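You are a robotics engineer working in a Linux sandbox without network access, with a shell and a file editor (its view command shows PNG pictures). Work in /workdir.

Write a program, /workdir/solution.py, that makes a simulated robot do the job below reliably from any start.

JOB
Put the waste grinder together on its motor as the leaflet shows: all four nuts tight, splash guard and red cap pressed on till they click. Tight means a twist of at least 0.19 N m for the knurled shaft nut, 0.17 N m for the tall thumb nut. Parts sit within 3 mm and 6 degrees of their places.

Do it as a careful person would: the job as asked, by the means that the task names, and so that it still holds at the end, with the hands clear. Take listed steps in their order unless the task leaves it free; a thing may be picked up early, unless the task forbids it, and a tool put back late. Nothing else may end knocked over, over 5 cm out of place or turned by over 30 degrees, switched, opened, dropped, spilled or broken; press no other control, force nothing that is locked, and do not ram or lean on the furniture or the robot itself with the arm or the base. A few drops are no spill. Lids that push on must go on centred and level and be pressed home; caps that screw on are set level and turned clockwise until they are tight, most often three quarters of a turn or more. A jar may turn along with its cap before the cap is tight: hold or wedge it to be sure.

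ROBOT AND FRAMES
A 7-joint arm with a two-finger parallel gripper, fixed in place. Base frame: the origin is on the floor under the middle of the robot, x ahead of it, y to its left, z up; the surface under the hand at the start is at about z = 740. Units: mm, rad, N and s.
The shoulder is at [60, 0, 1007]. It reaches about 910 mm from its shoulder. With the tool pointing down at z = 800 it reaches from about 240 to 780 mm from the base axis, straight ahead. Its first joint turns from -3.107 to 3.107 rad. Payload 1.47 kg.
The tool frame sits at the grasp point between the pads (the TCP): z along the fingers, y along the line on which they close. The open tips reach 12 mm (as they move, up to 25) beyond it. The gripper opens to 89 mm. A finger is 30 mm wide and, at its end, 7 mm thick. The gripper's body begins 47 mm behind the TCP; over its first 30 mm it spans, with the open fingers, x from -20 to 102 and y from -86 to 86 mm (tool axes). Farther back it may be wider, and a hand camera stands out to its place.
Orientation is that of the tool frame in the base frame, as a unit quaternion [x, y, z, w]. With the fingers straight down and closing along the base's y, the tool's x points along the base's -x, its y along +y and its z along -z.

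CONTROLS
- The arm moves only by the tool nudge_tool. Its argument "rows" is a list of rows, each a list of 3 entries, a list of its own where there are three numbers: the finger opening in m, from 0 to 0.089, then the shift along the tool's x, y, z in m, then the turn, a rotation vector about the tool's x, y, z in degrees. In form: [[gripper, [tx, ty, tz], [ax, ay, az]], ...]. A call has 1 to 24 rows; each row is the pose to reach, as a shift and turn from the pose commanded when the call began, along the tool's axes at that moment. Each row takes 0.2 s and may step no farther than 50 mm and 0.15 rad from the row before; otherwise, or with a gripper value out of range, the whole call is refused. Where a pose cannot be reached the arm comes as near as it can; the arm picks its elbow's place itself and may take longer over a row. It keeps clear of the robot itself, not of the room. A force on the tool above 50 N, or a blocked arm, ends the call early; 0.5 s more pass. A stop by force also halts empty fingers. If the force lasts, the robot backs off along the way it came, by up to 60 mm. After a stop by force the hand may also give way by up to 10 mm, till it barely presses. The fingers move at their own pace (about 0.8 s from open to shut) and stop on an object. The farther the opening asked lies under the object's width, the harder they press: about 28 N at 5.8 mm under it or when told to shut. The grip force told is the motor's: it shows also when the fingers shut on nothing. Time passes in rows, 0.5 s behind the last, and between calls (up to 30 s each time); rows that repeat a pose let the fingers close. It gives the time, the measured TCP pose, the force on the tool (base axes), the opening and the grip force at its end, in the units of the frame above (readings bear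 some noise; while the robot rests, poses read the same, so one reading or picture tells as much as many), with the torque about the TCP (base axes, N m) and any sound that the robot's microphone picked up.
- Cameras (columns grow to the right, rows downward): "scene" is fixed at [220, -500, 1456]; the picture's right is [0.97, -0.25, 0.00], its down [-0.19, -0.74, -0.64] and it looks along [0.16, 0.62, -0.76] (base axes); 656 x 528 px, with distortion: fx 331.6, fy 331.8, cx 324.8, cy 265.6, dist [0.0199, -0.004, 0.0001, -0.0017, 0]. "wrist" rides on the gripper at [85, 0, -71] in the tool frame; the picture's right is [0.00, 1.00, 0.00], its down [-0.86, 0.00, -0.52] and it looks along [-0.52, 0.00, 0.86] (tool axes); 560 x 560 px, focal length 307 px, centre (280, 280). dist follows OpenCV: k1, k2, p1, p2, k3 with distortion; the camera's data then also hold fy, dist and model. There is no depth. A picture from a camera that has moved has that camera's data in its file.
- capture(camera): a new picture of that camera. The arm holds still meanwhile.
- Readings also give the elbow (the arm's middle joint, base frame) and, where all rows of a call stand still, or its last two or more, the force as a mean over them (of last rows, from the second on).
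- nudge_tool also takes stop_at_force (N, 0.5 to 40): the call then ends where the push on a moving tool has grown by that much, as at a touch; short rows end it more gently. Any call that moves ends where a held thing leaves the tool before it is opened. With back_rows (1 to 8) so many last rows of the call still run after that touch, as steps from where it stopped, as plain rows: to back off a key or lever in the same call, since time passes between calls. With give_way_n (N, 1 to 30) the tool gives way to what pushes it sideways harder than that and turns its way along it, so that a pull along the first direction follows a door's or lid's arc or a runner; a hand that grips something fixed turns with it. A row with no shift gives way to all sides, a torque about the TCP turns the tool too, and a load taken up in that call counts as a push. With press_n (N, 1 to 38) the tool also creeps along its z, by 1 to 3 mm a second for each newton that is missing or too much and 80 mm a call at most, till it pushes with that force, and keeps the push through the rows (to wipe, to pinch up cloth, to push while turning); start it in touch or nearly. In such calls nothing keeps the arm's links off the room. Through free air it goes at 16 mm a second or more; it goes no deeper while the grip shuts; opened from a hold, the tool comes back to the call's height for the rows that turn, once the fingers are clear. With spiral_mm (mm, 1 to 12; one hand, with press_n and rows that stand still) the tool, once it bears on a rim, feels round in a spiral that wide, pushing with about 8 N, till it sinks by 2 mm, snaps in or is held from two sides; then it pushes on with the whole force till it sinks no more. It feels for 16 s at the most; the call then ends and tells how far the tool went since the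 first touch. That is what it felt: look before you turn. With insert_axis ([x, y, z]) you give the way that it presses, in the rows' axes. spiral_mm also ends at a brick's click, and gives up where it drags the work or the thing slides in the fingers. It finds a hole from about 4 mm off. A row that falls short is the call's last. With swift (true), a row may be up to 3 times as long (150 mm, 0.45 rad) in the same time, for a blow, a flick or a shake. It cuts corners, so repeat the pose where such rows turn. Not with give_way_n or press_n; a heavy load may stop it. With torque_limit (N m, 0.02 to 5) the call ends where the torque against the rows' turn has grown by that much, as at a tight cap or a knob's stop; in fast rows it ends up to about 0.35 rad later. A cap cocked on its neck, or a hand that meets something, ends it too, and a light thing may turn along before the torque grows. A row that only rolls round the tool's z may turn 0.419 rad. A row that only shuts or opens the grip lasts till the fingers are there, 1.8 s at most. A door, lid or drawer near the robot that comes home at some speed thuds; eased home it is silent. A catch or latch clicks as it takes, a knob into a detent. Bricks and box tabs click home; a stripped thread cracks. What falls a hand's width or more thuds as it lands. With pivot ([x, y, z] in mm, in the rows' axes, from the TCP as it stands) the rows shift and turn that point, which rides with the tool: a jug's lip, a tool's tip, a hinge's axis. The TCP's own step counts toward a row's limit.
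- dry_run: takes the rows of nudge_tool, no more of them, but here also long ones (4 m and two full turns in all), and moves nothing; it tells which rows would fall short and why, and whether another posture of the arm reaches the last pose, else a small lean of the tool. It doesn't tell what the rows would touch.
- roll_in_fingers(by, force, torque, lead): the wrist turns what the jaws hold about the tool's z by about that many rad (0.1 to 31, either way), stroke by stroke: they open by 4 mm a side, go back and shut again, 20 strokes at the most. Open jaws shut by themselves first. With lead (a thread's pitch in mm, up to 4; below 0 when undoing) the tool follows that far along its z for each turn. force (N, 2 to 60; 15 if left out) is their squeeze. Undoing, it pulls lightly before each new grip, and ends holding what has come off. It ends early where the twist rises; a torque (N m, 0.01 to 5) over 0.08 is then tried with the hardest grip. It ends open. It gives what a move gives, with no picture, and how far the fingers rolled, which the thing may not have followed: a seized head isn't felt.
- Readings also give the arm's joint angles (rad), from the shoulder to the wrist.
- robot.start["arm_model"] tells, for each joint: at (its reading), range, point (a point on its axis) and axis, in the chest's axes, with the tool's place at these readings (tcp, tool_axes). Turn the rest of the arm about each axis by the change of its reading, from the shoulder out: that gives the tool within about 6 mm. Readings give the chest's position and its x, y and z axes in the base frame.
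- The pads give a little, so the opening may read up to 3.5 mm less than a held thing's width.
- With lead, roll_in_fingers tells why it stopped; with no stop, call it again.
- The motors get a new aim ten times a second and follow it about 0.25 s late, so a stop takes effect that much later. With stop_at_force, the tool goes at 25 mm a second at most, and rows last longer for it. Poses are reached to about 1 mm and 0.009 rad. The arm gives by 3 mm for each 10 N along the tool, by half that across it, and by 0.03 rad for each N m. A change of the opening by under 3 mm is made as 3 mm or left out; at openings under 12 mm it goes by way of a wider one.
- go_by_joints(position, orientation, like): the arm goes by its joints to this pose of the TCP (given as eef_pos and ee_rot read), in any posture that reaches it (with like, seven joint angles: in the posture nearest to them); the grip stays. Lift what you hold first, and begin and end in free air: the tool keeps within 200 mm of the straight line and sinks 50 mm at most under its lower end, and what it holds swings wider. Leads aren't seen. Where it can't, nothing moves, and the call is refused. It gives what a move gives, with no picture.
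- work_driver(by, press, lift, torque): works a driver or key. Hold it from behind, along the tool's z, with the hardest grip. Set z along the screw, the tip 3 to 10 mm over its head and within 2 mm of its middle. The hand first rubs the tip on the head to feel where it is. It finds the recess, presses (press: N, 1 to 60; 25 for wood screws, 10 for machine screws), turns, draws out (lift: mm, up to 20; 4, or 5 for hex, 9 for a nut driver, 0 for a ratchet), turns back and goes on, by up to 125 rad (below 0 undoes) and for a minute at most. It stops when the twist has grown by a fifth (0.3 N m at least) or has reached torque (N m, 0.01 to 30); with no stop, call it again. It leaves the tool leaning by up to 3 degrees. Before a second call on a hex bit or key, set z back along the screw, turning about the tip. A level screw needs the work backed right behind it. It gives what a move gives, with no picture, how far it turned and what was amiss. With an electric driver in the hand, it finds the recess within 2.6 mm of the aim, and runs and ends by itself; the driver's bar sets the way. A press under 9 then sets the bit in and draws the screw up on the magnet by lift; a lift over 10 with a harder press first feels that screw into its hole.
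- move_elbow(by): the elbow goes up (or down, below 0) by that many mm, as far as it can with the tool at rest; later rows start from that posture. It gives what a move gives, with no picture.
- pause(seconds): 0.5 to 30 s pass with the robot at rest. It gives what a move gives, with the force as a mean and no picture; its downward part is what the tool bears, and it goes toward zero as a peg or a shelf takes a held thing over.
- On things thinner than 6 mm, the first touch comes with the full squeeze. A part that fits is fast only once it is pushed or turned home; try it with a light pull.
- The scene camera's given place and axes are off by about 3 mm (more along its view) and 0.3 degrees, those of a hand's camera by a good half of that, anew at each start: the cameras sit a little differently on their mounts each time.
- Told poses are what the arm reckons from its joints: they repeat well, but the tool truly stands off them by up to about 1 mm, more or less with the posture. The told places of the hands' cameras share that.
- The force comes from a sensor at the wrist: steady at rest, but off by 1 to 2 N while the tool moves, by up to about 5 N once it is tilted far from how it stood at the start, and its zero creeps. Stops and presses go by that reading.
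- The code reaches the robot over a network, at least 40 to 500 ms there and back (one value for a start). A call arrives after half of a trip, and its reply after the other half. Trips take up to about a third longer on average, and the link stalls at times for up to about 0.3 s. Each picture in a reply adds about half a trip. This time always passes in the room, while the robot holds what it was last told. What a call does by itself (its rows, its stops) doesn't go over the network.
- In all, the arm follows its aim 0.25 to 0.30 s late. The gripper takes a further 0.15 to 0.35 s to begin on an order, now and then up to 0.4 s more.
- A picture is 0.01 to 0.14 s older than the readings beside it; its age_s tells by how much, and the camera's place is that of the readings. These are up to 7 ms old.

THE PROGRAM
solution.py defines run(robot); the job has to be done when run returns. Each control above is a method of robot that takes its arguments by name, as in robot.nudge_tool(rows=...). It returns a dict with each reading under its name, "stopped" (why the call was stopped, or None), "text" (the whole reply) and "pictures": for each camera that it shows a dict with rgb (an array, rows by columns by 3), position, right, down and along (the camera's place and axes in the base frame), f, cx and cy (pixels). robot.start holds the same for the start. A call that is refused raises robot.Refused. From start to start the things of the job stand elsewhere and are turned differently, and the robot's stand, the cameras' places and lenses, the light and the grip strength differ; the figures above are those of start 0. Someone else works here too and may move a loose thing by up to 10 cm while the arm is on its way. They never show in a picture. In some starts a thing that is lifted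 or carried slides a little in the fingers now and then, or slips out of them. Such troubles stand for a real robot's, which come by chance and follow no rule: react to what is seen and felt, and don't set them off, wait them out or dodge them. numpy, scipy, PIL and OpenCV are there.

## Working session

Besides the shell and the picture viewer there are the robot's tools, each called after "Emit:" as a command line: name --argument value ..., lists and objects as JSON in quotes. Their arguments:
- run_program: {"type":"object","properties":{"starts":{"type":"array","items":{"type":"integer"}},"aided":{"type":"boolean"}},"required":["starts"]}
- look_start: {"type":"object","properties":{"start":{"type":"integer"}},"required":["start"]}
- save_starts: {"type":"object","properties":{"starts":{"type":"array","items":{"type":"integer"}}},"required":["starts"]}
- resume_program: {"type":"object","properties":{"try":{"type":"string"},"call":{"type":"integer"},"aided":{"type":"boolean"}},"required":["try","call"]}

Start 0 reads:
t: 0.0
eef_pos: [372.8, -39.2, 1104.5]
ee_rot: [0.0, 1.0, 0.0, 0.001]
contact_force: [0.0, 0.0, 0.0]
moment: [0.0, 0.0, 0.0]
opening: 88.8
grasp_force: 0.1
joint angles: [-1.833, -1.239, 0.726, 2.046, 0.799, 2.07, 2.049]
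elbow: [162.1, 245.9, 1139.1]
chest position: [0.1, 0.1, 1007.1]
chest axes: [[1.0, 0.0004, 0.0], [-0.0004, 1.0, 0.0], [0.0, 0.0, 1.0]]
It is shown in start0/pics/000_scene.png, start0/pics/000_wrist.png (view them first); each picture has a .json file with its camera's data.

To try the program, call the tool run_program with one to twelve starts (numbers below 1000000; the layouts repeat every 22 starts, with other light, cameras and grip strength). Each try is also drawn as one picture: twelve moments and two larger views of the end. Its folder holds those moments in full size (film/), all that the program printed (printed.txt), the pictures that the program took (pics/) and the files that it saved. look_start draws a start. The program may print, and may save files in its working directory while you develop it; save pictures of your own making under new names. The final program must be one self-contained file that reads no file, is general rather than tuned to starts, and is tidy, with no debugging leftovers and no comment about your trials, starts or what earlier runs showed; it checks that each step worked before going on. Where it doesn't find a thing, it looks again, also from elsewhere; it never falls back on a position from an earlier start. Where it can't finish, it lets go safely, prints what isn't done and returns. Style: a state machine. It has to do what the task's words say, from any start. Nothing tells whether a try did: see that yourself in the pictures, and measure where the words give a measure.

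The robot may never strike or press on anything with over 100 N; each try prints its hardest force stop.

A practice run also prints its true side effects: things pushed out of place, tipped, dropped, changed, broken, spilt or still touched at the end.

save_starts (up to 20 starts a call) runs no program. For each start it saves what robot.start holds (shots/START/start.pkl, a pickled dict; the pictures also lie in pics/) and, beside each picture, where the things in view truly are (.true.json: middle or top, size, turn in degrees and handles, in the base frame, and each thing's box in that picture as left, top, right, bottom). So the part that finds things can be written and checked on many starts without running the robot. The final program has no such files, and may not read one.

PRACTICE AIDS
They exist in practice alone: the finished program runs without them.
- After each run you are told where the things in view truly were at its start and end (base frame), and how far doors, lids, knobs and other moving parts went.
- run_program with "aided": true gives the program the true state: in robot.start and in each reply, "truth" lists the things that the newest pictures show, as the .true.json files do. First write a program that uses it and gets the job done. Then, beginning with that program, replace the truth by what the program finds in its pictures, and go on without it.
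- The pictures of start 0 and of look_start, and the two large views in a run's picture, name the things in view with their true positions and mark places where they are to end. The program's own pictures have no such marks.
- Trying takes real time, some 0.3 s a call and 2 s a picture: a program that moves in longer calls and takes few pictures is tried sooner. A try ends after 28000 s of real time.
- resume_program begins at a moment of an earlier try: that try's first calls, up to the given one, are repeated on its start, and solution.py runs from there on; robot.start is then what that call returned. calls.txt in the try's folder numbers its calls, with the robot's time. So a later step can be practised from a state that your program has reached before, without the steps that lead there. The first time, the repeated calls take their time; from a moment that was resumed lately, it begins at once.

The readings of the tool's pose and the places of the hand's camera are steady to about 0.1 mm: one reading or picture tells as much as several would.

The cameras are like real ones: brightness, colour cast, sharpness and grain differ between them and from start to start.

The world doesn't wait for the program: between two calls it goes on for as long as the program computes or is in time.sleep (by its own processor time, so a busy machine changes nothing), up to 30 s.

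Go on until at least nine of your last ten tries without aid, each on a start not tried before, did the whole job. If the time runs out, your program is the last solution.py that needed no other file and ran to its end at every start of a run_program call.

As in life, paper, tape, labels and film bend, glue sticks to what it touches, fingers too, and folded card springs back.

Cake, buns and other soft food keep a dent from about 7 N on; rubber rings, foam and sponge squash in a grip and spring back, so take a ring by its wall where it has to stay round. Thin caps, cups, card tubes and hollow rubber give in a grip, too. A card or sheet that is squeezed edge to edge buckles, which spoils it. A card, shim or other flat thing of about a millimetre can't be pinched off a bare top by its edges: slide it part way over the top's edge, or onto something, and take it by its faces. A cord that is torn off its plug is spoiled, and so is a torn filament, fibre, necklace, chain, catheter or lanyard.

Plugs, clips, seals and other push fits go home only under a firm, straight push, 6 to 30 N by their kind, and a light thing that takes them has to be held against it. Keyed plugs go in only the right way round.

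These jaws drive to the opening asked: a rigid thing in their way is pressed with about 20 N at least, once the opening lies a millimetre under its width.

```bash
cd /workdir; ls -laR . | head -50; cat start0/pics/*.json; nproc; free -g
```

```text
.:
total 16
drwxr-xr-x  4 agent agent 4096 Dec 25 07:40 .
drwxr-xr-x 22 root  root  4096 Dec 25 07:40 ..
drwxr-xr-x  2 agent agent 4096 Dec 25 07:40 pics
drwxr-xr-x  3 agent agent 4096 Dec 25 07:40 start0

./pics:
total 8
drwxr-xr-x 2 agent agent 4096 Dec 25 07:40 .
drwxr-xr-x 4 agent agent 4096 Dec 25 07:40 ..

./start0:
total 12
drwxr-xr-x 3 agent agent 4096 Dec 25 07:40 .
drwxr-xr-x 4 agent agent 4096 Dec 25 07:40 ..
drwxr-xr-x 2 agent agent 4096 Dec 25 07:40 pics

./start0/pics:
total 1036
drwxr-xr-x 2 agent agent   4096 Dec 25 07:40 .
drwxr-xr-x 3 agent agent   4096 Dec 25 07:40 ..
-rw-r--r-- 1 agent agent    274 Jan  1  1970 000_scene.json
-rw-r--r-- 1 agent agent 575950 Jan  1  1970 000_scene.png
-rw-r--r-- 1 agent agent    191 Jan  1  1970 000_wrist.json
-rw-r--r-- 1 agent agent 466642 Jan  1  1970 000_wrist.png
{"position": [220.0, -500.0, 1456.0], "right": [0.9688, -0.248, 0.0], "down": [-0.1896, -0.7404, -0.6449], "along": [0.1599, 0.6247, -0.7643], "f": 331.6, "cx": 324.8, "cy": 265.6, "fy": 331.8, "dist": [0.0199, -0.004, 0.0001, -0.0017, 0], "model": "radial", "age_s": 0.034}{"position": [288.0, -39.2, 1174.3], "right": [-0.0003, 1.0, -0.0002], "down": [0.8547, 0.0004, 0.5192], "along": [0.5192, 0.0, -0.8547], "f": 307.1, "cx": 280.0, "cy": 280.0, "age_s": 0.047}2
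               total        used        free      shared  buff/cache   available
Mem:               3           0           3           0           0           3
Swap:              0           0           0
```

View /workdir/start0/pics/000_scene.png

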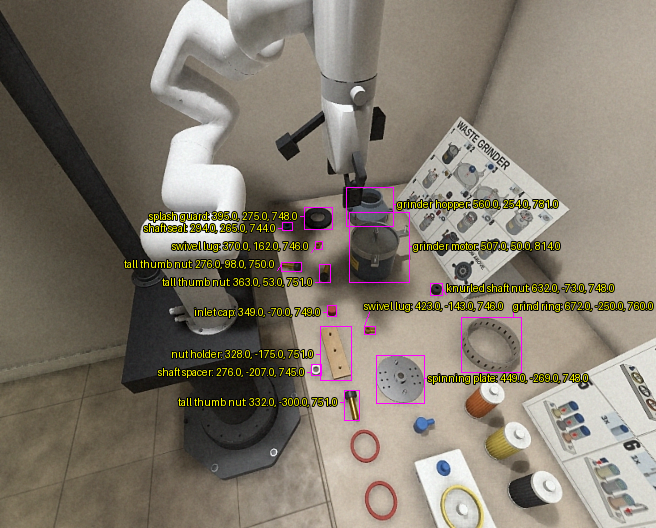

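View /workdir/start0/pics/000_wrist.png

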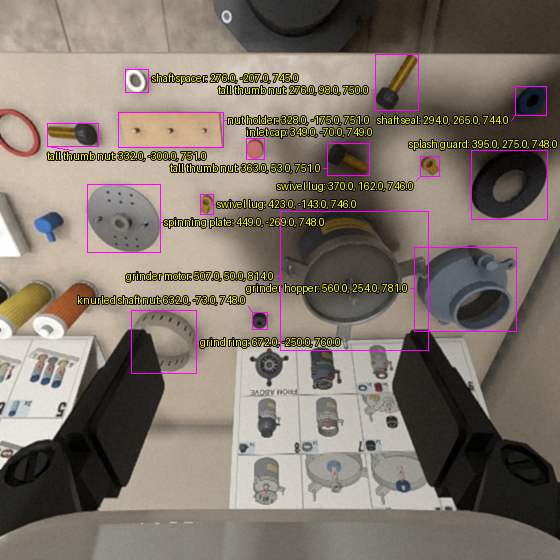

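Emit:
save_starts --starts '[0,1,2,3,4,5,6,7,8,9,10,11,12,13,14,15,16,17,18,19]'

```text
shots/0: start.pkl, pics/000_scene.true.json, pics/000_wrist.true.json
shots/1: start.pkl, pics/000_scene.true.json, pics/000_wrist.true.json
shots/2: start.pkl, pics/000_scene.true.json, pics/000_wrist.true.json
shots/3: start.pkl, pics/000_scene.true.json, pics/000_wrist.true.json
shots/4: start.pkl, pics/000_scene.true.json, pics/000_wrist.true.json
shots/5: start.pkl, pics/000_scene.true.json, pics/000_wrist.true.json
shots/6: start.pkl, pics/000_scene.true.json, pics/000_wrist.true.json
shots/7: start.pkl, pics/000_scene.true.json, pics/000_wrist.true.json
shots/8: start.pkl, pics/000_scene.true.json, pics/000_wrist.true.json
shots/9: start.pkl, pics/000_scene.true.json, pics/000_wrist.true.json
shots/10: start.pkl, pics/000_scene.true.json, pics/000_wrist.true.json
shots/11: start.pkl, pics/000_scene.true.json, pics/000_wrist.true.json
shots/12: start.pkl, pics/000_scene.true.json, pics/000_wrist.true.json
shots/13: start.pkl, pics/000_scene.true.json, pics/000_wrist.true.json
shots/14: start.pkl, pics/000_scene.true.json, pics/000_wrist.true.json
shots/15: start.pkl, pics/000_scene.true.json, pics/000_wrist.true.json
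shots/16: start.pkl, pics/000_scene.true.json, pics/000_wrist.true.json
shots/17: start.pkl, pics/000_scene.true.json, pics/000_wrist.true.json
shots/18: start.pkl, pics/000_scene.true.json, pics/000_wrist.true.json
shots/19: start.pkl, pics/000_scene.true.json, pics/000_wrist.true.json
```

Emit:
look_start --start 1

```text
t: 0.0
eef_pos: [238.8, 331.9, 1139.0]
ee_rot: [0.0, 1.0, 0.001, 0.0]
contact_force: [0.0, 0.0, 0.0]
moment: [0.0, 0.0, 0.0]
opening: 88.9
grasp_force: 0.0
joint angles: [1.065, -0.314, 0.009, 1.868, 0.003, 1.587, -2.068]
elbow: [40.0, -35.0, 1301.9]
chest position: [0.1, -0.2, 1006.9]
chest axes: [[1.0, 0.0, 0.0], [0.0, 1.0, 0.0], [0.0, 0.0, 1.0]]
pictures: runs/002_start1/pics/000_scene.png, runs/002_start1/pics/000_wrist.png
```

```bash
cd /workdir; ls shots/0 shots/0/pics; cat shots/0/pics/000_scene.true.json; echo; cat shots/0/pics/000_wrist.true.json; python3 -c "
import pickle
s=pickle.load(open('shots/0/start.pkl','rb'))
for k,v in s.items():
    if k!='pictures': print(k,':',v)
for k,v in s['pictures'].items():
    print(k,{a:(b if a!='rgb' else b.shape) for a,b in v.items()})
"; python3 --version; pip list 2>/dev/null
```

```text
shots/0:
pics
start.pkl

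shots/0/pics:
000_scene.json
000_scene.png
000_scene.true.json
000_wrist.json
000_wrist.png
000_wrist.true.json
{"time_s": 0.0, "things": [{"name": "shaft seal", "centre": [294.0, 265.0, 744.0], "size": [30.0, 30.0, 9.0], "yaw": -108.0, "tilt": 0, "foot_top_z": [740.0, 749.0], "box": [282, 222, 292, 230]}, {"name": "shaft spacer", "centre": [276.0, -207.0, 745.0], "size": [22.0, 22.0, 10.0], "yaw": -5.0, "tilt": 0, "foot_top_z": [740.0, 750.0], "box": [311, 364, 321, 375]}, {"name": "spinning plate", "centre": [449.0, -269.0, 748.0], "size": [104.0, 104.0, 17.0], "yaw": 83.0, "tilt": 0, "foot_top_z": [740.0, 757.0], "box": [376, 355, 424, 403]}, {"name": "swivel lug", "centre": [370.0, 162.0, 746.0], "size": [25.0, 16.0, 11.0], "yaw": 48.0, "tilt": 0, "foot_top_z": [740.0, 751.0], "box": [315, 241, 322, 249]}, {"name": "swivel lug", "centre": [423.0, -143.0, 746.0], "size": [25.0, 16.0, 11.0], "yaw": -17.0, "tilt": 0, "foot_top_z": [740.0, 751.0], "box": [364, 326, 375, 334]}, {"name": "grind ring", "centre": [672.0, -250.0, 760.0], "size": [114.0, 114.0, 40.0], "yaw": 107.0, "tilt": 0, "foot_top_z": [740.0, 780.0], "box": [461, 317, 521, 372]}, {"name": "grinder hopper", "centre": [560.0, 254.0, 781.0], "size": [173.0, 168.0, 82.0], "yaw": -87.0, "tilt": 0, "foot_top_z": [740.0, 822.0], "box": [346, 187, 393, 226]}, {"name": "knurled shaft nut", "centre": [632.0, -73.0, 748.0], "size": [26.0, 26.0, 16.0], "yaw": 90.0, "tilt": 0, "foot_top_z": [740.0, 756.0], "box": [430, 283, 442, 295]}, {"name": "tall thumb nut", "centre": [276.0, 98.0, 750.0], "size": [25.0, 25.0, 54.0], "yaw": -141.0, "tilt": 82, "foot_top_z": [730.0, 770.0], "box": [281, 262, 301, 271]}, {"name": "tall thumb nut", "centre": [332.0, -300.0, 751.0], "size": [25.0, 25.0, 54.0], "yaw": -174.0, "tilt": 82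, "foot_top_z": [729.0, 772.0], "box": [344, 390, 359, 420]}, {"name": "tall thumb nut", "centre": [363.0, 53.0, 751.0], "size": [25.0, 25.0, 54.0], "yaw": 147.0, "tilt": 82, "foot_top_z": [729.0, 772.0], "box": [319, 264, 330, 282]}, {"name": "splash guard", "centre": [395.0, 275.0, 748.0], "size": [90.0, 90.0, 15.0], "yaw": 111.0, "tilt": 0, "foot_top_z": [740.0, 755.0], "box": [304, 207, 332, 229]}, {"name": "inlet cap", "centre": [349.0, -70.0, 749.0], "size": [22.0, 22.0, 19.0], "yaw": 41.0, "tilt": 0, "foot_top_z": [740.0, 759.0], "box": [327, 305, 336, 316]}, {"name": "grinder motor", "centre": [507.0, 50.0, 814.0], "size": [177.0, 153.0, 149.0], "yaw": -90.0, "tilt": 0, "foot_top_z": [740.0, 889.0], "box": [349, 212, 409, 282]}, {"name": "nut holder", "centre": [328.0, -175.0, 751.0], "size": [124.0, 40.0, 22.0], "yaw": -90.0, "tilt": 0, "foot_top_z": [740.0, 762.0], "box": [320, 326, 351, 380]}]}
{"time_s": 0.0, "things": [{"name": "shaft seal", "centre": [294.0, 265.0, 744.0], "size": [30.0, 30.0, 9.0], "yaw": -108.0, "tilt": 0, "foot_top_z": [740.0, 749.0], "box": [515, 86, 546, 115]}, {"name": "shaft spacer", "centre": [276.0, -207.0, 745.0], "size": [22.0, 22.0, 10.0], "yaw": -5.0, "tilt": 0, "foot_top_z": [740.0, 750.0], "box": [125, 69, 148, 92]}, {"name": "spinning plate", "centre": [449.0, -269.0, 748.0], "size": [104.0, 104.0, 17.0], "yaw": 83.0, "tilt": 0, "foot_top_z": [740.0, 757.0], "box": [87, 184, 160, 252]}, {"name": "swivel lug", "centre": [370.0, 162.0, 746.0], "size": [25.0, 16.0, 11.0], "yaw": 48.0, "tilt": 0, "foot_top_z": [740.0, 751.0], "box": [420, 156, 439, 176]}, {"name": "swivel lug", "centre": [423.0, -143.0, 746.0], "size": [25.0, 16.0, 11.0], "yaw": -17.0, "tilt": 0, "foot_top_z": [740.0, 751.0], "box": [200, 194, 213, 214]}, {"name":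 "grind ring", "centre": [672.0, -250.0, 760.0], "size": [114.0, 114.0, 40.0], "yaw": 107.0, "tilt": 0, "foot_top_z": [740.0, 780.0], "box": [131, 310, 196, 373]}, {"name": "grinder hopper", "centre": [560.0, 254.0, 781.0], "size": [173.0, 168.0, 82.0], "yaw": -87.0, "tilt": 0, "foot_top_z": [740.0, 822.0], "box": [414, 247, 516, 331]}, {"name": "knurled shaft nut", "centre": [632.0, -73.0, 748.0], "size": [26.0, 26.0, 16.0], "yaw": 90.0, "tilt": 0, "foot_top_z": [740.0, 756.0], "box": [252, 312, 267, 329]}, {"name": "tall thumb nut", "centre": [276.0, 98.0, 750.0], "size": [25.0, 25.0, 54.0], "yaw": -141.0, "tilt": 82, "foot_top_z": [730.0, 770.0], "box": [375, 54, 418, 110]}, {"name": "tall thumb nut", "centre": [332.0, -300.0, 751.0], "size": [25.0, 25.0, 54.0], "yaw": -174.0, "tilt": 82, "foot_top_z": [729.0, 772.0], "box": [47, 123, 98, 146]}, {"name": "tall thumb nut", "centre": [363.0, 53.0, 751.0], "size": [25.0, 25.0, 54.0], "yaw": 147.0, "tilt": 82, "foot_top_z": [729.0, 772.0], "box": [327, 143, 369, 175]}, {"name": "splash guard", "centre": [395.0, 275.0, 748.0], "size": [90.0, 90.0, 15.0], "yaw": 111.0, "tilt": 0, "foot_top_z": [740.0, 755.0], "box": [471, 150, 547, 219]}, {"name": "inlet cap", "centre": [349.0, -70.0, 749.0], "size": [22.0, 22.0, 19.0], "yaw": 41.0, "tilt": 0, "foot_top_z": [740.0, 759.0], "box": [246, 138, 264, 159]}, {"name": "grinder motor", "centre": [507.0, 50.0, 814.0], "size": [177.0, 153.0, 149.0], "yaw": -90.0, "tilt": 0, "foot_top_z": [740.0, 889.0], "box": [280, 211, 428, 350]}, {"name": "nut holder", "centre": [328.0, -175.0, 751.0], "size": [124.0, 40.0, 22.0], "yaw": -90.0, "tilt": 0, "foot_top_z": [740.0, 762.0], "box": [118, 112, 223, 147]}]}stopped : None
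text : t: 0.0
eef_pos: [372.8, -39.2, 1104.5]
ee_rot: [0.0, 1.0, 0.0, 0.001]
contact_force: [0.0, 0.0, 0.0]
moment: [0.0, 0.0, 0.0]
opening: 88.8
grasp_force: 0.1
joint angles: [-1.833, -1.239, 0.726, 2.046, 0.799, 2.07, 2.049]
elbow: [162.1, 245.9, 1139.1]
chest position: [0.1, 0.1, 1007.1]
chest axes: [[1.0, 0.0004, 0.0], [-0.0004, 1.0, 0.0], [0.0, 0.0, 1.0]]
t : 0.0
eef_pos : [372.8, -39.2, 1104.5]
ee_rot : [0.0, 1.0, 0.0, 0.001]
contact_force : [0.0, 0.0, 0.0]
moment : [0.0, 0.0, 0.0]
opening : 88.8
grasp_force : 0.1
joint angles : [-1.833, -1.239, 0.726, 2.046, 0.799, 2.07, 2.049]
elbow : [162.1, 245.9, 1139.1]
chest position : [0.1, 0.1, 1007.1]
chest axes : [[1.0, 0.0004, 0.0], [-0.0004, 1.0, 0.0], [0.0, 0.0, 1.0]]
arm_model : {'at': [-1.83207, -1.23953, 0.72641, 2.0457, 0.79936, 2.07083, 2.04867], 'range': [[-3.05433, 3.05433], [-2.02458, 2.05949], [-3.05433, 3.05433], [-0.05236, 3.15905], [-3.05433, 3.05433], [-1.65806, 3.10669], [-3.05433, 3.05433]], 'point': [[60.0, 0.0, 0.0], [60.0, 0.0, 0.0], [131.6, 267.7, 95.3], [162.0, 246.3, 132.4], [337.4, 28.0, 344.3], [337.4, 28.0, 344.3], [372.5, -39.5, 247.3]], 'axis': [[0.0, 0.0, 1.0], [0.9661, -0.2583, 0.0], [0.2443, 0.9135, 0.3253], [0.778, 0.0156, -0.6281], [0.4031, -0.7792, 0.4799], [0.8879, 0.4601, 0.0013], [0.0014, 0.0001, -1.0]], 'slides': [False, False, False, False, False, False, False], 'tcp': [372.7, -39.5, 97.5], 'tool_axes': [[-1.0, -0.0002, -0.0014], [-0.0002, 1.0, 0.0001], [0.0014, 0.0001, -1.0]]}
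scene {'position': array([ 220., -500., 1456.]), 'right': array([ 0.9688, -0.248 ,  0.    ]), 'down': array([-0.1896, -0.7404, -0.6449]), 'along': array([ 0.1599,  0.6247, -0.7643]), 'f': 331.6, 'cx': 324.8, 'cy': 265.6, 'fy': 331.8, 'dist': array([ 0.0199, -0.004 ,  0.0001, -0.0017,  0.    ]), 'model': 'radial', 'age_s': 0.034, 'rgb': (528, 656, 3)}
wrist {'position': array([ 288. ,  -39.2, 1174.3]), 'right': array([-3.e-04,  1.e+00, -2.e-04]), 'down': array([8.547e-01, 4.000e-04, 5.192e-01]), 'along': array([ 0.5192,  0.    , -0.8547]), 'f': 307.1, 'cx': 280.0, 'cy': 280.0, 'age_s': 0.047, 'rgb': (560, 560, 3)}
Python 3.13.15
```

View /workdir/runs/002_start1/pics/000_scene.png

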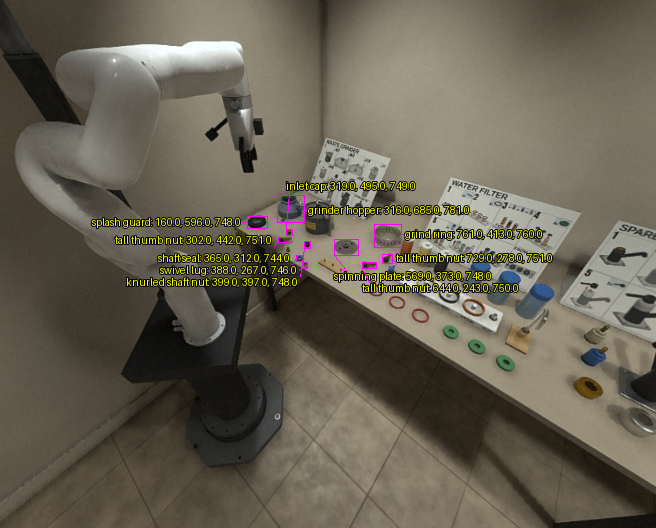

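View /workdir/runs/002_start1/pics/000_wrist.png

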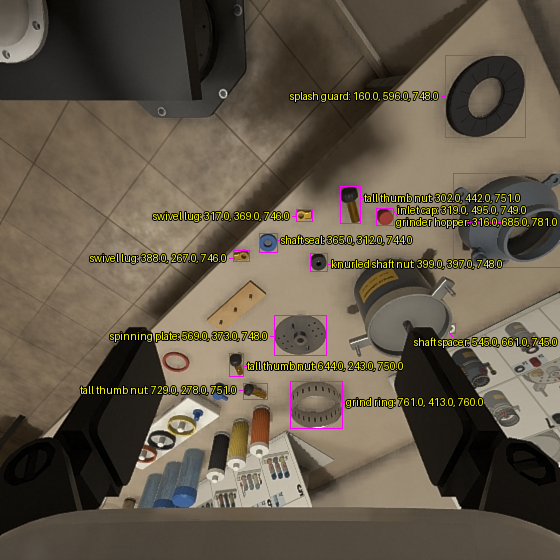

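Emit:
save_starts --starts '[20,21,22,23,24,25,26,27,28,29,30,31,32,33,34,35,36,37,38,39]'

```text
shots/20: start.pkl, pics/000_scene.true.json, pics/000_wrist.true.json
shots/21: start.pkl, pics/000_scene.true.json, pics/000_wrist.true.json
shots/22: start.pkl, pics/000_scene.true.json, pics/000_wrist.true.json
shots/23: start.pkl, pics/000_scene.true.json, pics/000_wrist.true.json
shots/24: start.pkl, pics/000_scene.true.json, pics/000_wrist.true.json
shots/25: start.pkl, pics/000_scene.true.json, pics/000_wrist.true.json
shots/26: start.pkl, pics/000_scene.true.json, pics/000_wrist.true.json
shots/27: start.pkl, pics/000_scene.true.json, pics/000_wrist.true.json
shots/28: start.pkl, pics/000_scene.true.json, pics/000_wrist.true.json
shots/29: start.pkl, pics/000_scene.true.json, pics/000_wrist.true.json
shots/30: start.pkl, pics/000_scene.true.json, pics/000_wrist.true.json
shots/31: start.pkl, pics/000_scene.true.json, pics/000_wrist.true.json
shots/32: start.pkl, pics/000_scene.true.json, pics/000_wrist.true.json
shots/33: start.pkl, pics/000_scene.true.json, pics/000_wrist.true.json
shots/34: start.pkl, pics/000_scene.true.json, pics/000_wrist.true.json
shots/35: start.pkl, pics/000_scene.true.json, pics/000_wrist.true.json
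shots/36: start.pkl, pics/000_scene.true.json, pics/000_wrist.true.json
shots/37: start.pkl, pics/000_scene.true.json, pics/000_wrist.true.json
shots/38: start.pkl, pics/000_scene.true.json, pics/000_wrist.true.json
shots/39: start.pkl, pics/000_scene.true.json, pics/000_wrist.true.json
```

```bash
cd /workdir; mkdir -p tmp; cat > tmp/mont.py <<'E'
import pickle, json, numpy as np, cv2
for cam in ['scene','wrist']:
  for g in range(2):
    ims=[]
    for i in range(g*12,g*12+12):
        s=pickle.load(open(f'shots/{i}/start.pkl','rb'))
        im=cv2.resize(s['pictures'][cam]['rgb'][...,::-1].copy(),None,fx=.75,fy=.75,interpolation=cv2.INTER_AREA)
        cv2.putText(im,str(i),(5,25),0,0.8,(0,255,255),2)
        ims.append(im)
    cv2.imwrite(f'tmp/m_{cam}{g}.png',np.vstack([np.hstack(ims[k*4:k*4+4]) for k in range(3)]))
for i in range(24):
    s=pickle.load(open(f'shots/{i}/start.pkl','rb'))
    th={}
    for c in ['scene','wrist']:
        for t in json.load(open(f'shots/{i}/pics/000_{c}.true.json'))['things']:
            th[(t['name'],tuple(t['centre']))]=t
    print(i,s['eef_pos'],s['ee_rot'],s['chest position'],s['pictures']['scene']['position'],len(th))
    print('   ','; '.join(f"{t['name'].split()[-1] if 'nut' not in t['name'] else t['name'].split()[0]} r{np.hypot(t['centre'][0]-60,t['centre'][1]):.0f} a{np.degrees(np.arctan2(t['centre'][1],t['centre'][0]-60)):.0f} z{t['foot_top_z'][0]:.0f} y{t['yaw']:.0f} t{t['tilt']}" for k,t in sorted(th.items())))
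E
python3 tmp/mont.py; python3 -c "
import numpy, scipy, cv2, PIL; print(numpy.__version__, scipy.__version__, cv2.__version__, PIL.__version__)"; python3 -c "import torch" ; python3 -c "import sklearn"; python3 -c "import numba"; python3 -c "import matplotlib"; which gcc g++ cc
```

```text
0 [372.8, -39.2, 1104.5] [0.0, 1.0, 0.0, 0.001] [0.1, 0.1, 1007.1] [ 220. -500. 1456.] 15
    ring r661 a-22 z740 y107 t0; hopper r561 a27 z740 y-87 t0; motor r450 a6 z740 y-90 t0; cap r297 a-14 z740 y41 t0; knurled r577 a-7 z740 y90 t0; nut r320 a-33 z740 y-90 t0; seal r354 a49 z740 y-108 t0; spacer r299 a-44 z740 y-5 t0; plate r473 a-35 z740 y83 t0; guard r433 a39 z740 y111 t0; lug r350 a28 z740 y48 t0; lug r390 a-22 z740 y-17 t0; tall r237 a24 z730 y-141 t82; tall r405 a-48 z729 y-174 t82; tall r308 a10 z729 y147 t82
1 [238.8, 331.9, 1139.0] [0.0, 1.0, 0.001, 0.0] [0.1, -0.2, 1006.9] [ 400. -500. 1456.] 13
    ring r814 a31 z740 y30 t0; hopper r731 a70 z740 y44 t0; cap r559 a62 z740 y128 t0; knurled r522 a50 z740 y-91 t0; seal r436 a46 z740 y147 t0; spacer r820 a54 z740 y12 t0; plate r631 a36 z740 y-151 t0; guard r604 a80 z740 y48 t0; lug r450 a55 z740 y93 t0; lug r423 a39 z740 y-81 t0; tall r504 a61 z734 y21 t82; tall r633 a23 z730 y-62 t82; tall r724 a23 z729 y-30 t82
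2 [76.5, 364.0, 1078.6] [0.0, 1.0, 0.0, -0.001] [0.1, 0.1, 1007.1] [ 400.  650. 1456.] 14
    ring r709 a24 z740 y-128 t0; hopper r659 a68 z740 y66 t0; motor r567 a49 z740 y-45 t0; cap r447 a65 z740 y34 t0; knurled r680 a39 z740 y-32 t0; seal r378 a45 z740 y47 t0; spacer r396 a37 z740 y-125 t0; plate r558 a21 z740 y150 t0; guard r473 a77 z740 y-77 t0; lug r352 a35 z740 y-77 t0; lug r448 a38 z740 y13 t0; tall r423 a56 z730 y171 t82; tall r560 a33 z730 y137 t82; tall r485 a8 z730 y-136 t82
3 [399.7, 85.2, 1168.6] [-0.001, 1.0, 0.0, 0.0] [0.0, 0.1, 1006.8] [ 400. -500. 1296.] 14
    ring r554 a-8 z740 y-113 t0; hopper r651 a37 z740 y-78 t0; motor r471 a19 z740 y-90 t0; cap r304 a3 z740 y8 t0; knurled r562 a3 z740 y-59 t0; seal r310 a36 z740 y-11 t0; spacer r382 a47 z740 y95 t0; plate r388 a-8 z740 y-91 t0; guard r514 a52 z740 y39 t0; lug r443 a59 z740 y-95 t0; lug r368 a33 z740 y8 t0; tall r284 a-45 z730 y-99 t80; tall r276 a14 z730 y-168 t82; tall r349 a-36 z730 y168 t82
4 [224.0, 306.7, 1177.5] [0.0, 1.0, 0.0, 0.0] [0.0, 0.2, 1007.1] [ 220.  -500.  1461.5] 13
    ring r549 a-4 z740 y-105 t0; hopper r708 a41 z740 y5 t0; cap r603 a19 z740 y-29 t0; knurled r213 a14 z740 y97 t0; seal r476 a62 z740 y-50 t0; spacer r315 a28 z740 y-109 t0; plate r415 a9 z740 y0 t0; guard r592 a55 z740 y-62 t0; lug r376 a34 z740 y-81 t0; lug r502 a51 z740 y74 t0; tall r409 a45 z730 y28 t82; tall r381 a35 z739 y87 t109; tall r426 a-9 z734 y-39 t82
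5 [286.2, 351.0, 1166.2] [0.0, 1.0, -0.002, -0.001] [-0.0, -0.1, 1007.0] [ 400. -650. 1296.] 13
    ring r862 a23 z740 y-50 t0; hopper r740 a61 z740 y-41 t0; cap r557 a54 z740 y141 t0; knurled r759 a18 z740 y-100 t0; seal r514 a42 z740 y-130 t0; spacer r464 a64 z740 y-35 t0; plate r691 a27 z740 y-32 t0; guard r564 a66 z740 y159 t0; lug r513 a55 z740 y-108 t0; lug r607 a20 z740 y15 t0; tall r440 a34 z730 y-83 t82; tall r538 a33 z730 y-122 t82; tall r573 a10 z730 y163 t82
6 [382.4, 261.3, 1079.2] [0.0, 1.0, 0.001, 0.0] [0.1, -0.1, 1007.2] [ 220. -500. 1296.] 14
    ring r688 a-19 z740 y-18 t0; hopper r658 a23 z740 y-86 t0; motor r549 a5 z740 y-90 t0; cap r380 a22 z740 y-6 t0; knurled r341 a11 z740 y68 t0; seal r506 a-10 z740 y-76 t0; spacer r698 a6 z740 y-79 t0; plate r510 a-23 z740 y72 t0; guard r519 a36 z740 y75 t0; lug r350 a1 z740 y-16 t0; lug r458 a-37 z740 y151 t0; tall r369 a-29 z732 y-58 t82; tall r433 a22 z729 y144 t82; tall r436 a4 z730 y154 t82
7 [371.3, 230.7, 1118.9] [-0.001, 1.0, 0.0, 0.0] [0.2, -0.1, 1007.0] [  50. -500. 1296.] 15
    ring r573 a16 z740 y179 t0; hopper r766 a50 z740 y-26 t0; motor r568 a38 z740 y-90 t0; cap r641 a30 z740 y128 t0; knurled r381 a46 z740 y147 t0; nut r296 a25 z740 y-90 t0; seal r579 a57 z740 y13 t0; spacer r584 a70 z740 y106 t0; plate r416 a6 z740 y-178 t0; guard r661 a64 z740 y-179 t0; lug r326 a13 z740 y66 t0; lug r466 a17 z740 y-35 t0; tall r271 a5 z730 y114 t82; tall r479 a52 z730 y-114 t82; tall r352 a23 z733 y-153 t82
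8 [391.4, -24.7, 1131.3] [-0.001, 1.0, -0.001, 0.001] [-0.1, 0.2, 1007.0] [ 220.  -650.  1300.5] 15
    ring r574 a-20 z740 y178 t0; hopper r574 a24 z740 y1 t0; motor r447 a0 z740 y-90 t0; cap r288 a22 z740 y-99 t0; knurled r345 a13 z740 y-100 t0; nut r350 a-40 z740 y-90 t0; seal r286 a36 z740 y142 t0; spacer r468 a31 z740 y-89 t0; plate r493 a-35 z740 y7 t0; guard r398 a43 z740 y179 t0; lug r314 a-18 z740 y-51 t0; lug r427 a23 z740 y-25 t0; tall r240 a-2 z730 y143 t82; tall r430 a-49 z730 y151 t82; tall r454 a-23 z730 y-177 t82
9 [15.7, 413.4, 1131.3] [0.0, 1.0, 0.0, 0.0] [-0.0, -0.1, 1006.9] [ 220.  500. 1456.] 13
    ring r707 a31 z740 y-35 t0; hopper r730 a74 z740 y-42 t0; cap r489 a70 z740 y-43 t0; knurled r716 a54 z740 y-107 t0; seal r439 a52 z740 y-143 t0; spacer r753 a58 z740 y80 t0; plate r529 a35 z740 y-48 t0; guard r592 a82 z740 y-68 t0; lug r449 a81 z740 y27 t0; lug r393 a60 z740 y-16 t0; tall r404 a74 z730 y152 t82; tall r520 a22 z730 y178 t82; tall r699 a41 z730 y-166 t82
10 [425.8, -76.3, 1095.9] [0.0, 1.0, -0.001, 0.0] [-0.0, -0.1, 1007.1] [ 220. -650. 1296.] 16
    ring r619 a28 z740 y133 t0; hopper r623 a64 z740 y-49 t0; seal r551 a-7 z740 y-45 t0; seal r621 a-12 z740 y-45 t0; cap r642 a42 z740 y61 t0; knurled r407 a31 z740 y96 t0; nut r409 a10 z740 y-45 t0; seal r382 a74 z740 y-18 t0; spacer r407 a59 z740 y-36 t0; plate r496 a21 z740 y-31 t0; guard r440 a87 z740 y18 t0; lug r359 a53 z740 y-113 t0; lug r486 a64 z740 y128 t0; tall r368 a38 z729 y151 t82; tall r331 a22 z730 y-76 t82; tall r542 a6 z730 y-120 t82
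11 [176.7, 474.5, 1123.6] [0.0, 1.0, 0.0, 0.0] [0.0, 0.0, 1007.0] [ 400. -500. 1296.] 14
    ring r769 a39 z740 y-35 t0; hopper r811 a71 z740 y-160 t0; motor r680 a57 z740 y-45 t0; cap r509 a71 z740 y112 t0; knurled r583 a68 z740 y123 t0; seal r509 a59 z740 y25 t0; spacer r637 a46 z740 y-158 t0; plate r592 a36 z740 y39 t0; guard r630 a85 z740 y-43 t0; lug r504 a78 z740 y-10 t0; lug r516 a20 z740 y-65 t0; tall r562 a74 z730 y-52 t82; tall r453 a48 z729 y-73 t82; tall r582 a25 z730 y146 t82
12 [451.8, 257.0, 1148.5] [0.0, 1.0, 0.0, 0.0] [-0.1, 0.2, 1006.9] [ 220.  650. 1456.] 16
    ring r593 a40 z740 y60 t0; hopper r677 a77 z740 y-37 t0; motor r535 a60 z740 y-45 t0; cap r544 a80 z740 y166 t0; knurled r322 a73 z740 y-65 t0; nut r346 a31 z740 y-45 t0; cartridge r641 a20 z740 y-45 t0; seal r403 a84 z740 y24 t0; spacer r328 a54 z740 y47 t0; plate r444 a38 z740 y-137 t0; guard r494 a97 z740 y78 t0; lug r489 a82 z740 y-81 t0; lug r442 a18 z740 y10 t0; tall r443 a79 z730 y148 t82; tall r371 a71 z729 y171 t82; tall r398 a55 z730 y-150 t82
13 [325.6, 165.6, 1091.8] [-0.001, 1.0, 0.0, 0.0] [0.1, 0.1, 1007.0] [ 220.  500. 1456.] 15
    ring r635 a29 z740 y170 t0; hopper r629 a69 z740 y-43 t0; motor r517 a50 z740 y-45 t0; cap r326 a58 z740 y-65 t0; knurled r485 a10 z740 y72 t0; nut r371 a15 z740 y-32 t0; seal r400 a37 z740 y148 t0; spacer r349 a41 z740 y30 t0; plate r486 a25 z740 y-45 t0; guard r423 a76 z740 y-27 t0; lug r382 a60 z740 y40 t0; lug r374 a49 z740 y120 t0; tall r308 a36 z729 y99 t82; tall r383 a21 z735 y72 t71; tall r608 a15 z733 y168 t82
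14 [315.4, 322.9, 1164.5] [-0.001, 1.0, 0.0, 0.0] [0.2, -0.1, 1007.0] [ 400.  500. 1456.] 15
    ring r651 a40 z740 y-50 t0; hopper r746 a75 z740 y-132 t0; motor r583 a59 z740 y-45 t0; cap r565 a97 z740 y114 t0; knurled r482 a65 z740 y-139 t0; nut r394 a33 z740 y-45 t0; seal r463 a87 z740 y-120 t0; spacer r400 a65 z740 y-64 t0; plate r513 a37 z740 y142 t0; guard r552 a80 z740 y26 t0; lug r484 a73 z740 y-32 t0; lug r442 a15 z740 y-60 t0; tall r423 a54 z730 y-101 t82; tall r324 a39 z729 y-101 t82; tall r664 a30 z730 y-163 t82
15 [375.7, -282.2, 1121.3] [-0.001, 1.0, 0.0, 0.0] [-0.1, -0.1, 1006.9] [ 400. -650. 1456.] 14
    ring r707 a-64 z740 y-147 t0; hopper r654 a-30 z740 y-124 t0; motor r567 a-49 z740 y-135 t0; cap r470 a-10 z740 y121 t0; knurled r332 a-48 z740 y153 t0; seal r403 a-44 z740 y-56 t0; spacer r492 a-93 z740 y-114 t0; plate r609 a-78 z740 y-84 t0; guard r422 a-21 z740 y63 t0; lug r454 a-57 z740 y66 t0; lug r434 a-50 z740 y121 t0; tall r550 a-89 z733 y-150 t82; tall r454 a-80 z740 y127 t96; tall r542 a-64 z730 y91 t82
16 [160.2, 470.0, 1147.2] [0.0, 1.0, 0.0, 0.0] [0.1, 0.0, 1007.0] [ 400.   500.  1462.1] 14
    ring r727 a39 z740 y-48 t0; hopper r780 a68 z740 y-41 t0; motor r622 a53 z740 y-45 t0; cap r618 a66 z740 y146 t0; knurled r451 a41 z740 y44 t0; seal r490 a53 z740 y6 t0; spacer r619 a41 z740 y79 t0; plate r591 a28 z740 y153 t0; guard r589 a83 z740 y38 t0; lug r603 a73 z740 y-165 t0; lug r420 a55 z740 y-88 t0; tall r430 a63 z729 y163 t82; tall r494 a44 z730 y145 t82; tall r524 a38 z729 y-83 t82
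17 [128.1, 356.0, 1101.3] [0.0, 1.0, 0.0, 0.0] [0.2, -0.1, 1006.9] [ 400.  500. 1456.] 13
    ring r728 a29 z740 y-68 t0; hopper r722 a65 z740 y-40 t0; cap r457 a48 z740 y-29 t0; knurled r435 a39 z740 y-78 t0; seal r486 a66 z740 y-7 t0; spacer r400 a28 z740 y37 t0; plate r580 a28 z740 y-45 t0; guard r561 a77 z740 y-56 t0; lug r459 a59 z740 y-77 t0; lug r575 a63 z740 y102 t0; tall r529 a23 z730 y30 t82; tall r517 a9 z730 y-136 t82; tall r625 a17 z729 y-100 t82
18 [427.4, 252.2, 1117.6] [0.001, 1.0, 0.0, 0.0] [-0.1, -0.1, 1007.1] [  50. -500. 1456.] 15
    ring r390 a-10 z740 y-82 t0; hopper r707 a44 z740 y-84 t0; motor r512 a29 z740 y-90 t0; cap r613 a17 z740 y-158 t0; knurled r498 a-5 z740 y-40 t0; nut r269 a5 z740 y-90 t0; seal r486 a62 z740 y121 t0; spacer r612 a66 z740 y-112 t0; plate r435 a11 z740 y91 t0; guard r567 a55 z740 y-33 t0; lug r372 a47 z740 y60 t0; lug r623 a26 z740 y-127 t0; tall r300 a39 z730 y-159 t82; tall r329 a26 z730 y-159 t82; tall r388 a36 z729 y141 t82
19 [395.7, -190.6, 1074.8] [0.0, 1.0, -0.001, -0.001] [0.0, 0.0, 1007.0] [ 220. -650. 1296.] 16
    ring r691 a-17 z740 y-85 t0; hopper r612 a19 z740 y-7 t0; motor r547 a0 z740 y-90 t0; seal r565 a-49 z740 y-90 t0; cap r481 a27 z740 y140 t0; knurled r406 a-17 z740 y62 t0; nut r431 a-31 z740 y-90 t0; seal r438 a8 z740 y89 t0; spacer r368 a-6 z740 y-133 t0; plate r531 a-23 z740 y-90 t0; guard r425 a40 z740 y-27 t0; lug r380 a15 z740 y128 t0; lug r388 a6 z740 y91 t0; tall r398 a-5 z730 y-143 t82; tall r571 a-35 z730 y-132 t82; tall r512 a-14 z734 y-6 t82
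20 [143.8, 402.8, 1150.6] [0.001, 1.0, -0.001, 0.0] [-0.1, 0.0, 1006.9] [ 400.  650. 1456.] 13
    ring r693 a26 z740 y-35 t0; hopper r662 a67 z740 y-45 t0; cap r445 a39 z740 y96 t0; knurled r513 a71 z740 y10 t0; seal r439 a72 z740 y-123 t0; spacer r346 a37 z740 y9 t0; plate r540 a17 z740 y-48 t0; guard r535 a83 z740 y102 t0; lug r461 a58 z740 y36 t0; lug r446 a50 z740 y-46 t0; tall r393 a56 z729 y161 t82; tall r471 a29 z733 y170 t82; tall r567 a31 z729 y-52 t82
21 [421.5, 266.7, 1170.7] [0.0, 1.0, 0.0, 0.0] [-0.0, -0.0, 1007.0] [  50. -500. 1296.] 14
    ring r609 a-6 z740 y-88 t0; hopper r677 a32 z740 y-102 t0; motor r519 a17 z740 y-90 t0; cap r353 a34 z740 y97 t0; knurled r382 a43 z740 y65 t0; seal r495 a57 z740 y71 t0; spacer r470 a35 z740 y-69 t0; plate r447 a-4 z740 y-141 t0; guard r545 a44 z740 y-150 t0; lug r424 a46 z740 y-116 t0; lug r393 a17 z740 y97 t0; tall r345 a21 z730 y121 t82; tall r520 a-21 z733 y63 t82; tall r650 a9 z729 y33 t82
22 [240.5, 303.2, 1157.3] [-0.001, 1.0, 0.0, 0.0] [0.0, -0.0, 1007.0] [  50. -650. 1456.] 13
    ring r661 a-22 z740 y107 t0; hopper r561 a27 z740 y-87 t0; cap r297 a-14 z740 y41 t0; knurled r577 a-7 z740 y90 t0; seal r354 a49 z740 y-108 t0; spacer r299 a-44 z740 y-5 t0; plate r473 a-35 z740 y83 t0; guard r433 a39 z740 y111 t0; lug r350 a28 z740 y48 t0; lug r390 a-22 z740 y-17 t0; tall r237 a24 z730 y-141 t82; tall r405 a-48 z729 y-174 t82; tall r308 a10 z729 y147 t82
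23 [447.1, 70.5, 1153.2] [0.001, 1.0, 0.0, 0.0] [-0.1, 0.1, 1007.0] [ 220. -500. 1296.] 13
    ring r814 a31 z740 y30 t0; hopper r731 a70 z740 y44 t0; cap r559 a62 z740 y128 t0; knurled r522 a50 z740 y-91 t0; nut r503 a30 z740 y-45 t0; seal r436 a46 z740 y147 t0; plate r631 a36 z740 y-151 t0; guard r604 a80 z740 y48 t0; lug r450 a55 z740 y93 t0; lug r423 a39 z740 y-81 t0; tall r504 a61 z734 y21 t82; tall r633 a23 z730 y-62 t82; tall r724 a23 z729 y-30 t82
2.3.5 1.16.1 4.12.0 12.3.0Traceback (most recent call last):
  File "<string>", line 1, in <module>
    import torch
ModuleNotFoundError: No module named 'torch'
Traceback (most recent call last):
  File "<string>", line 1, in <module>
    import sklearn
ModuleNotFoundError: No module named 'sklearn'
Traceback (most recent call last):
  File "<string>", line 1, in <module>
    import numba
ModuleNotFoundError: No module named 'numba'
Traceback (most recent call last):
  File "<string>", line 1, in <module>
    import matplotlib
ModuleNotFoundError: No module named 'matplotlib'
which: no gcc in (/usr/local/sbin:/usr/local/bin:/usr/sbin:/usr/bin:/sbin:/bin)
which: no g++ in (/usr/local/sbin:/usr/local/bin:/usr/sbin:/usr/bin:/sbin:/bin)
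which: no cc in (/usr/local/sbin:/usr/local/bin:/usr/sbin:/usr/bin:/sbin:/bin)
```

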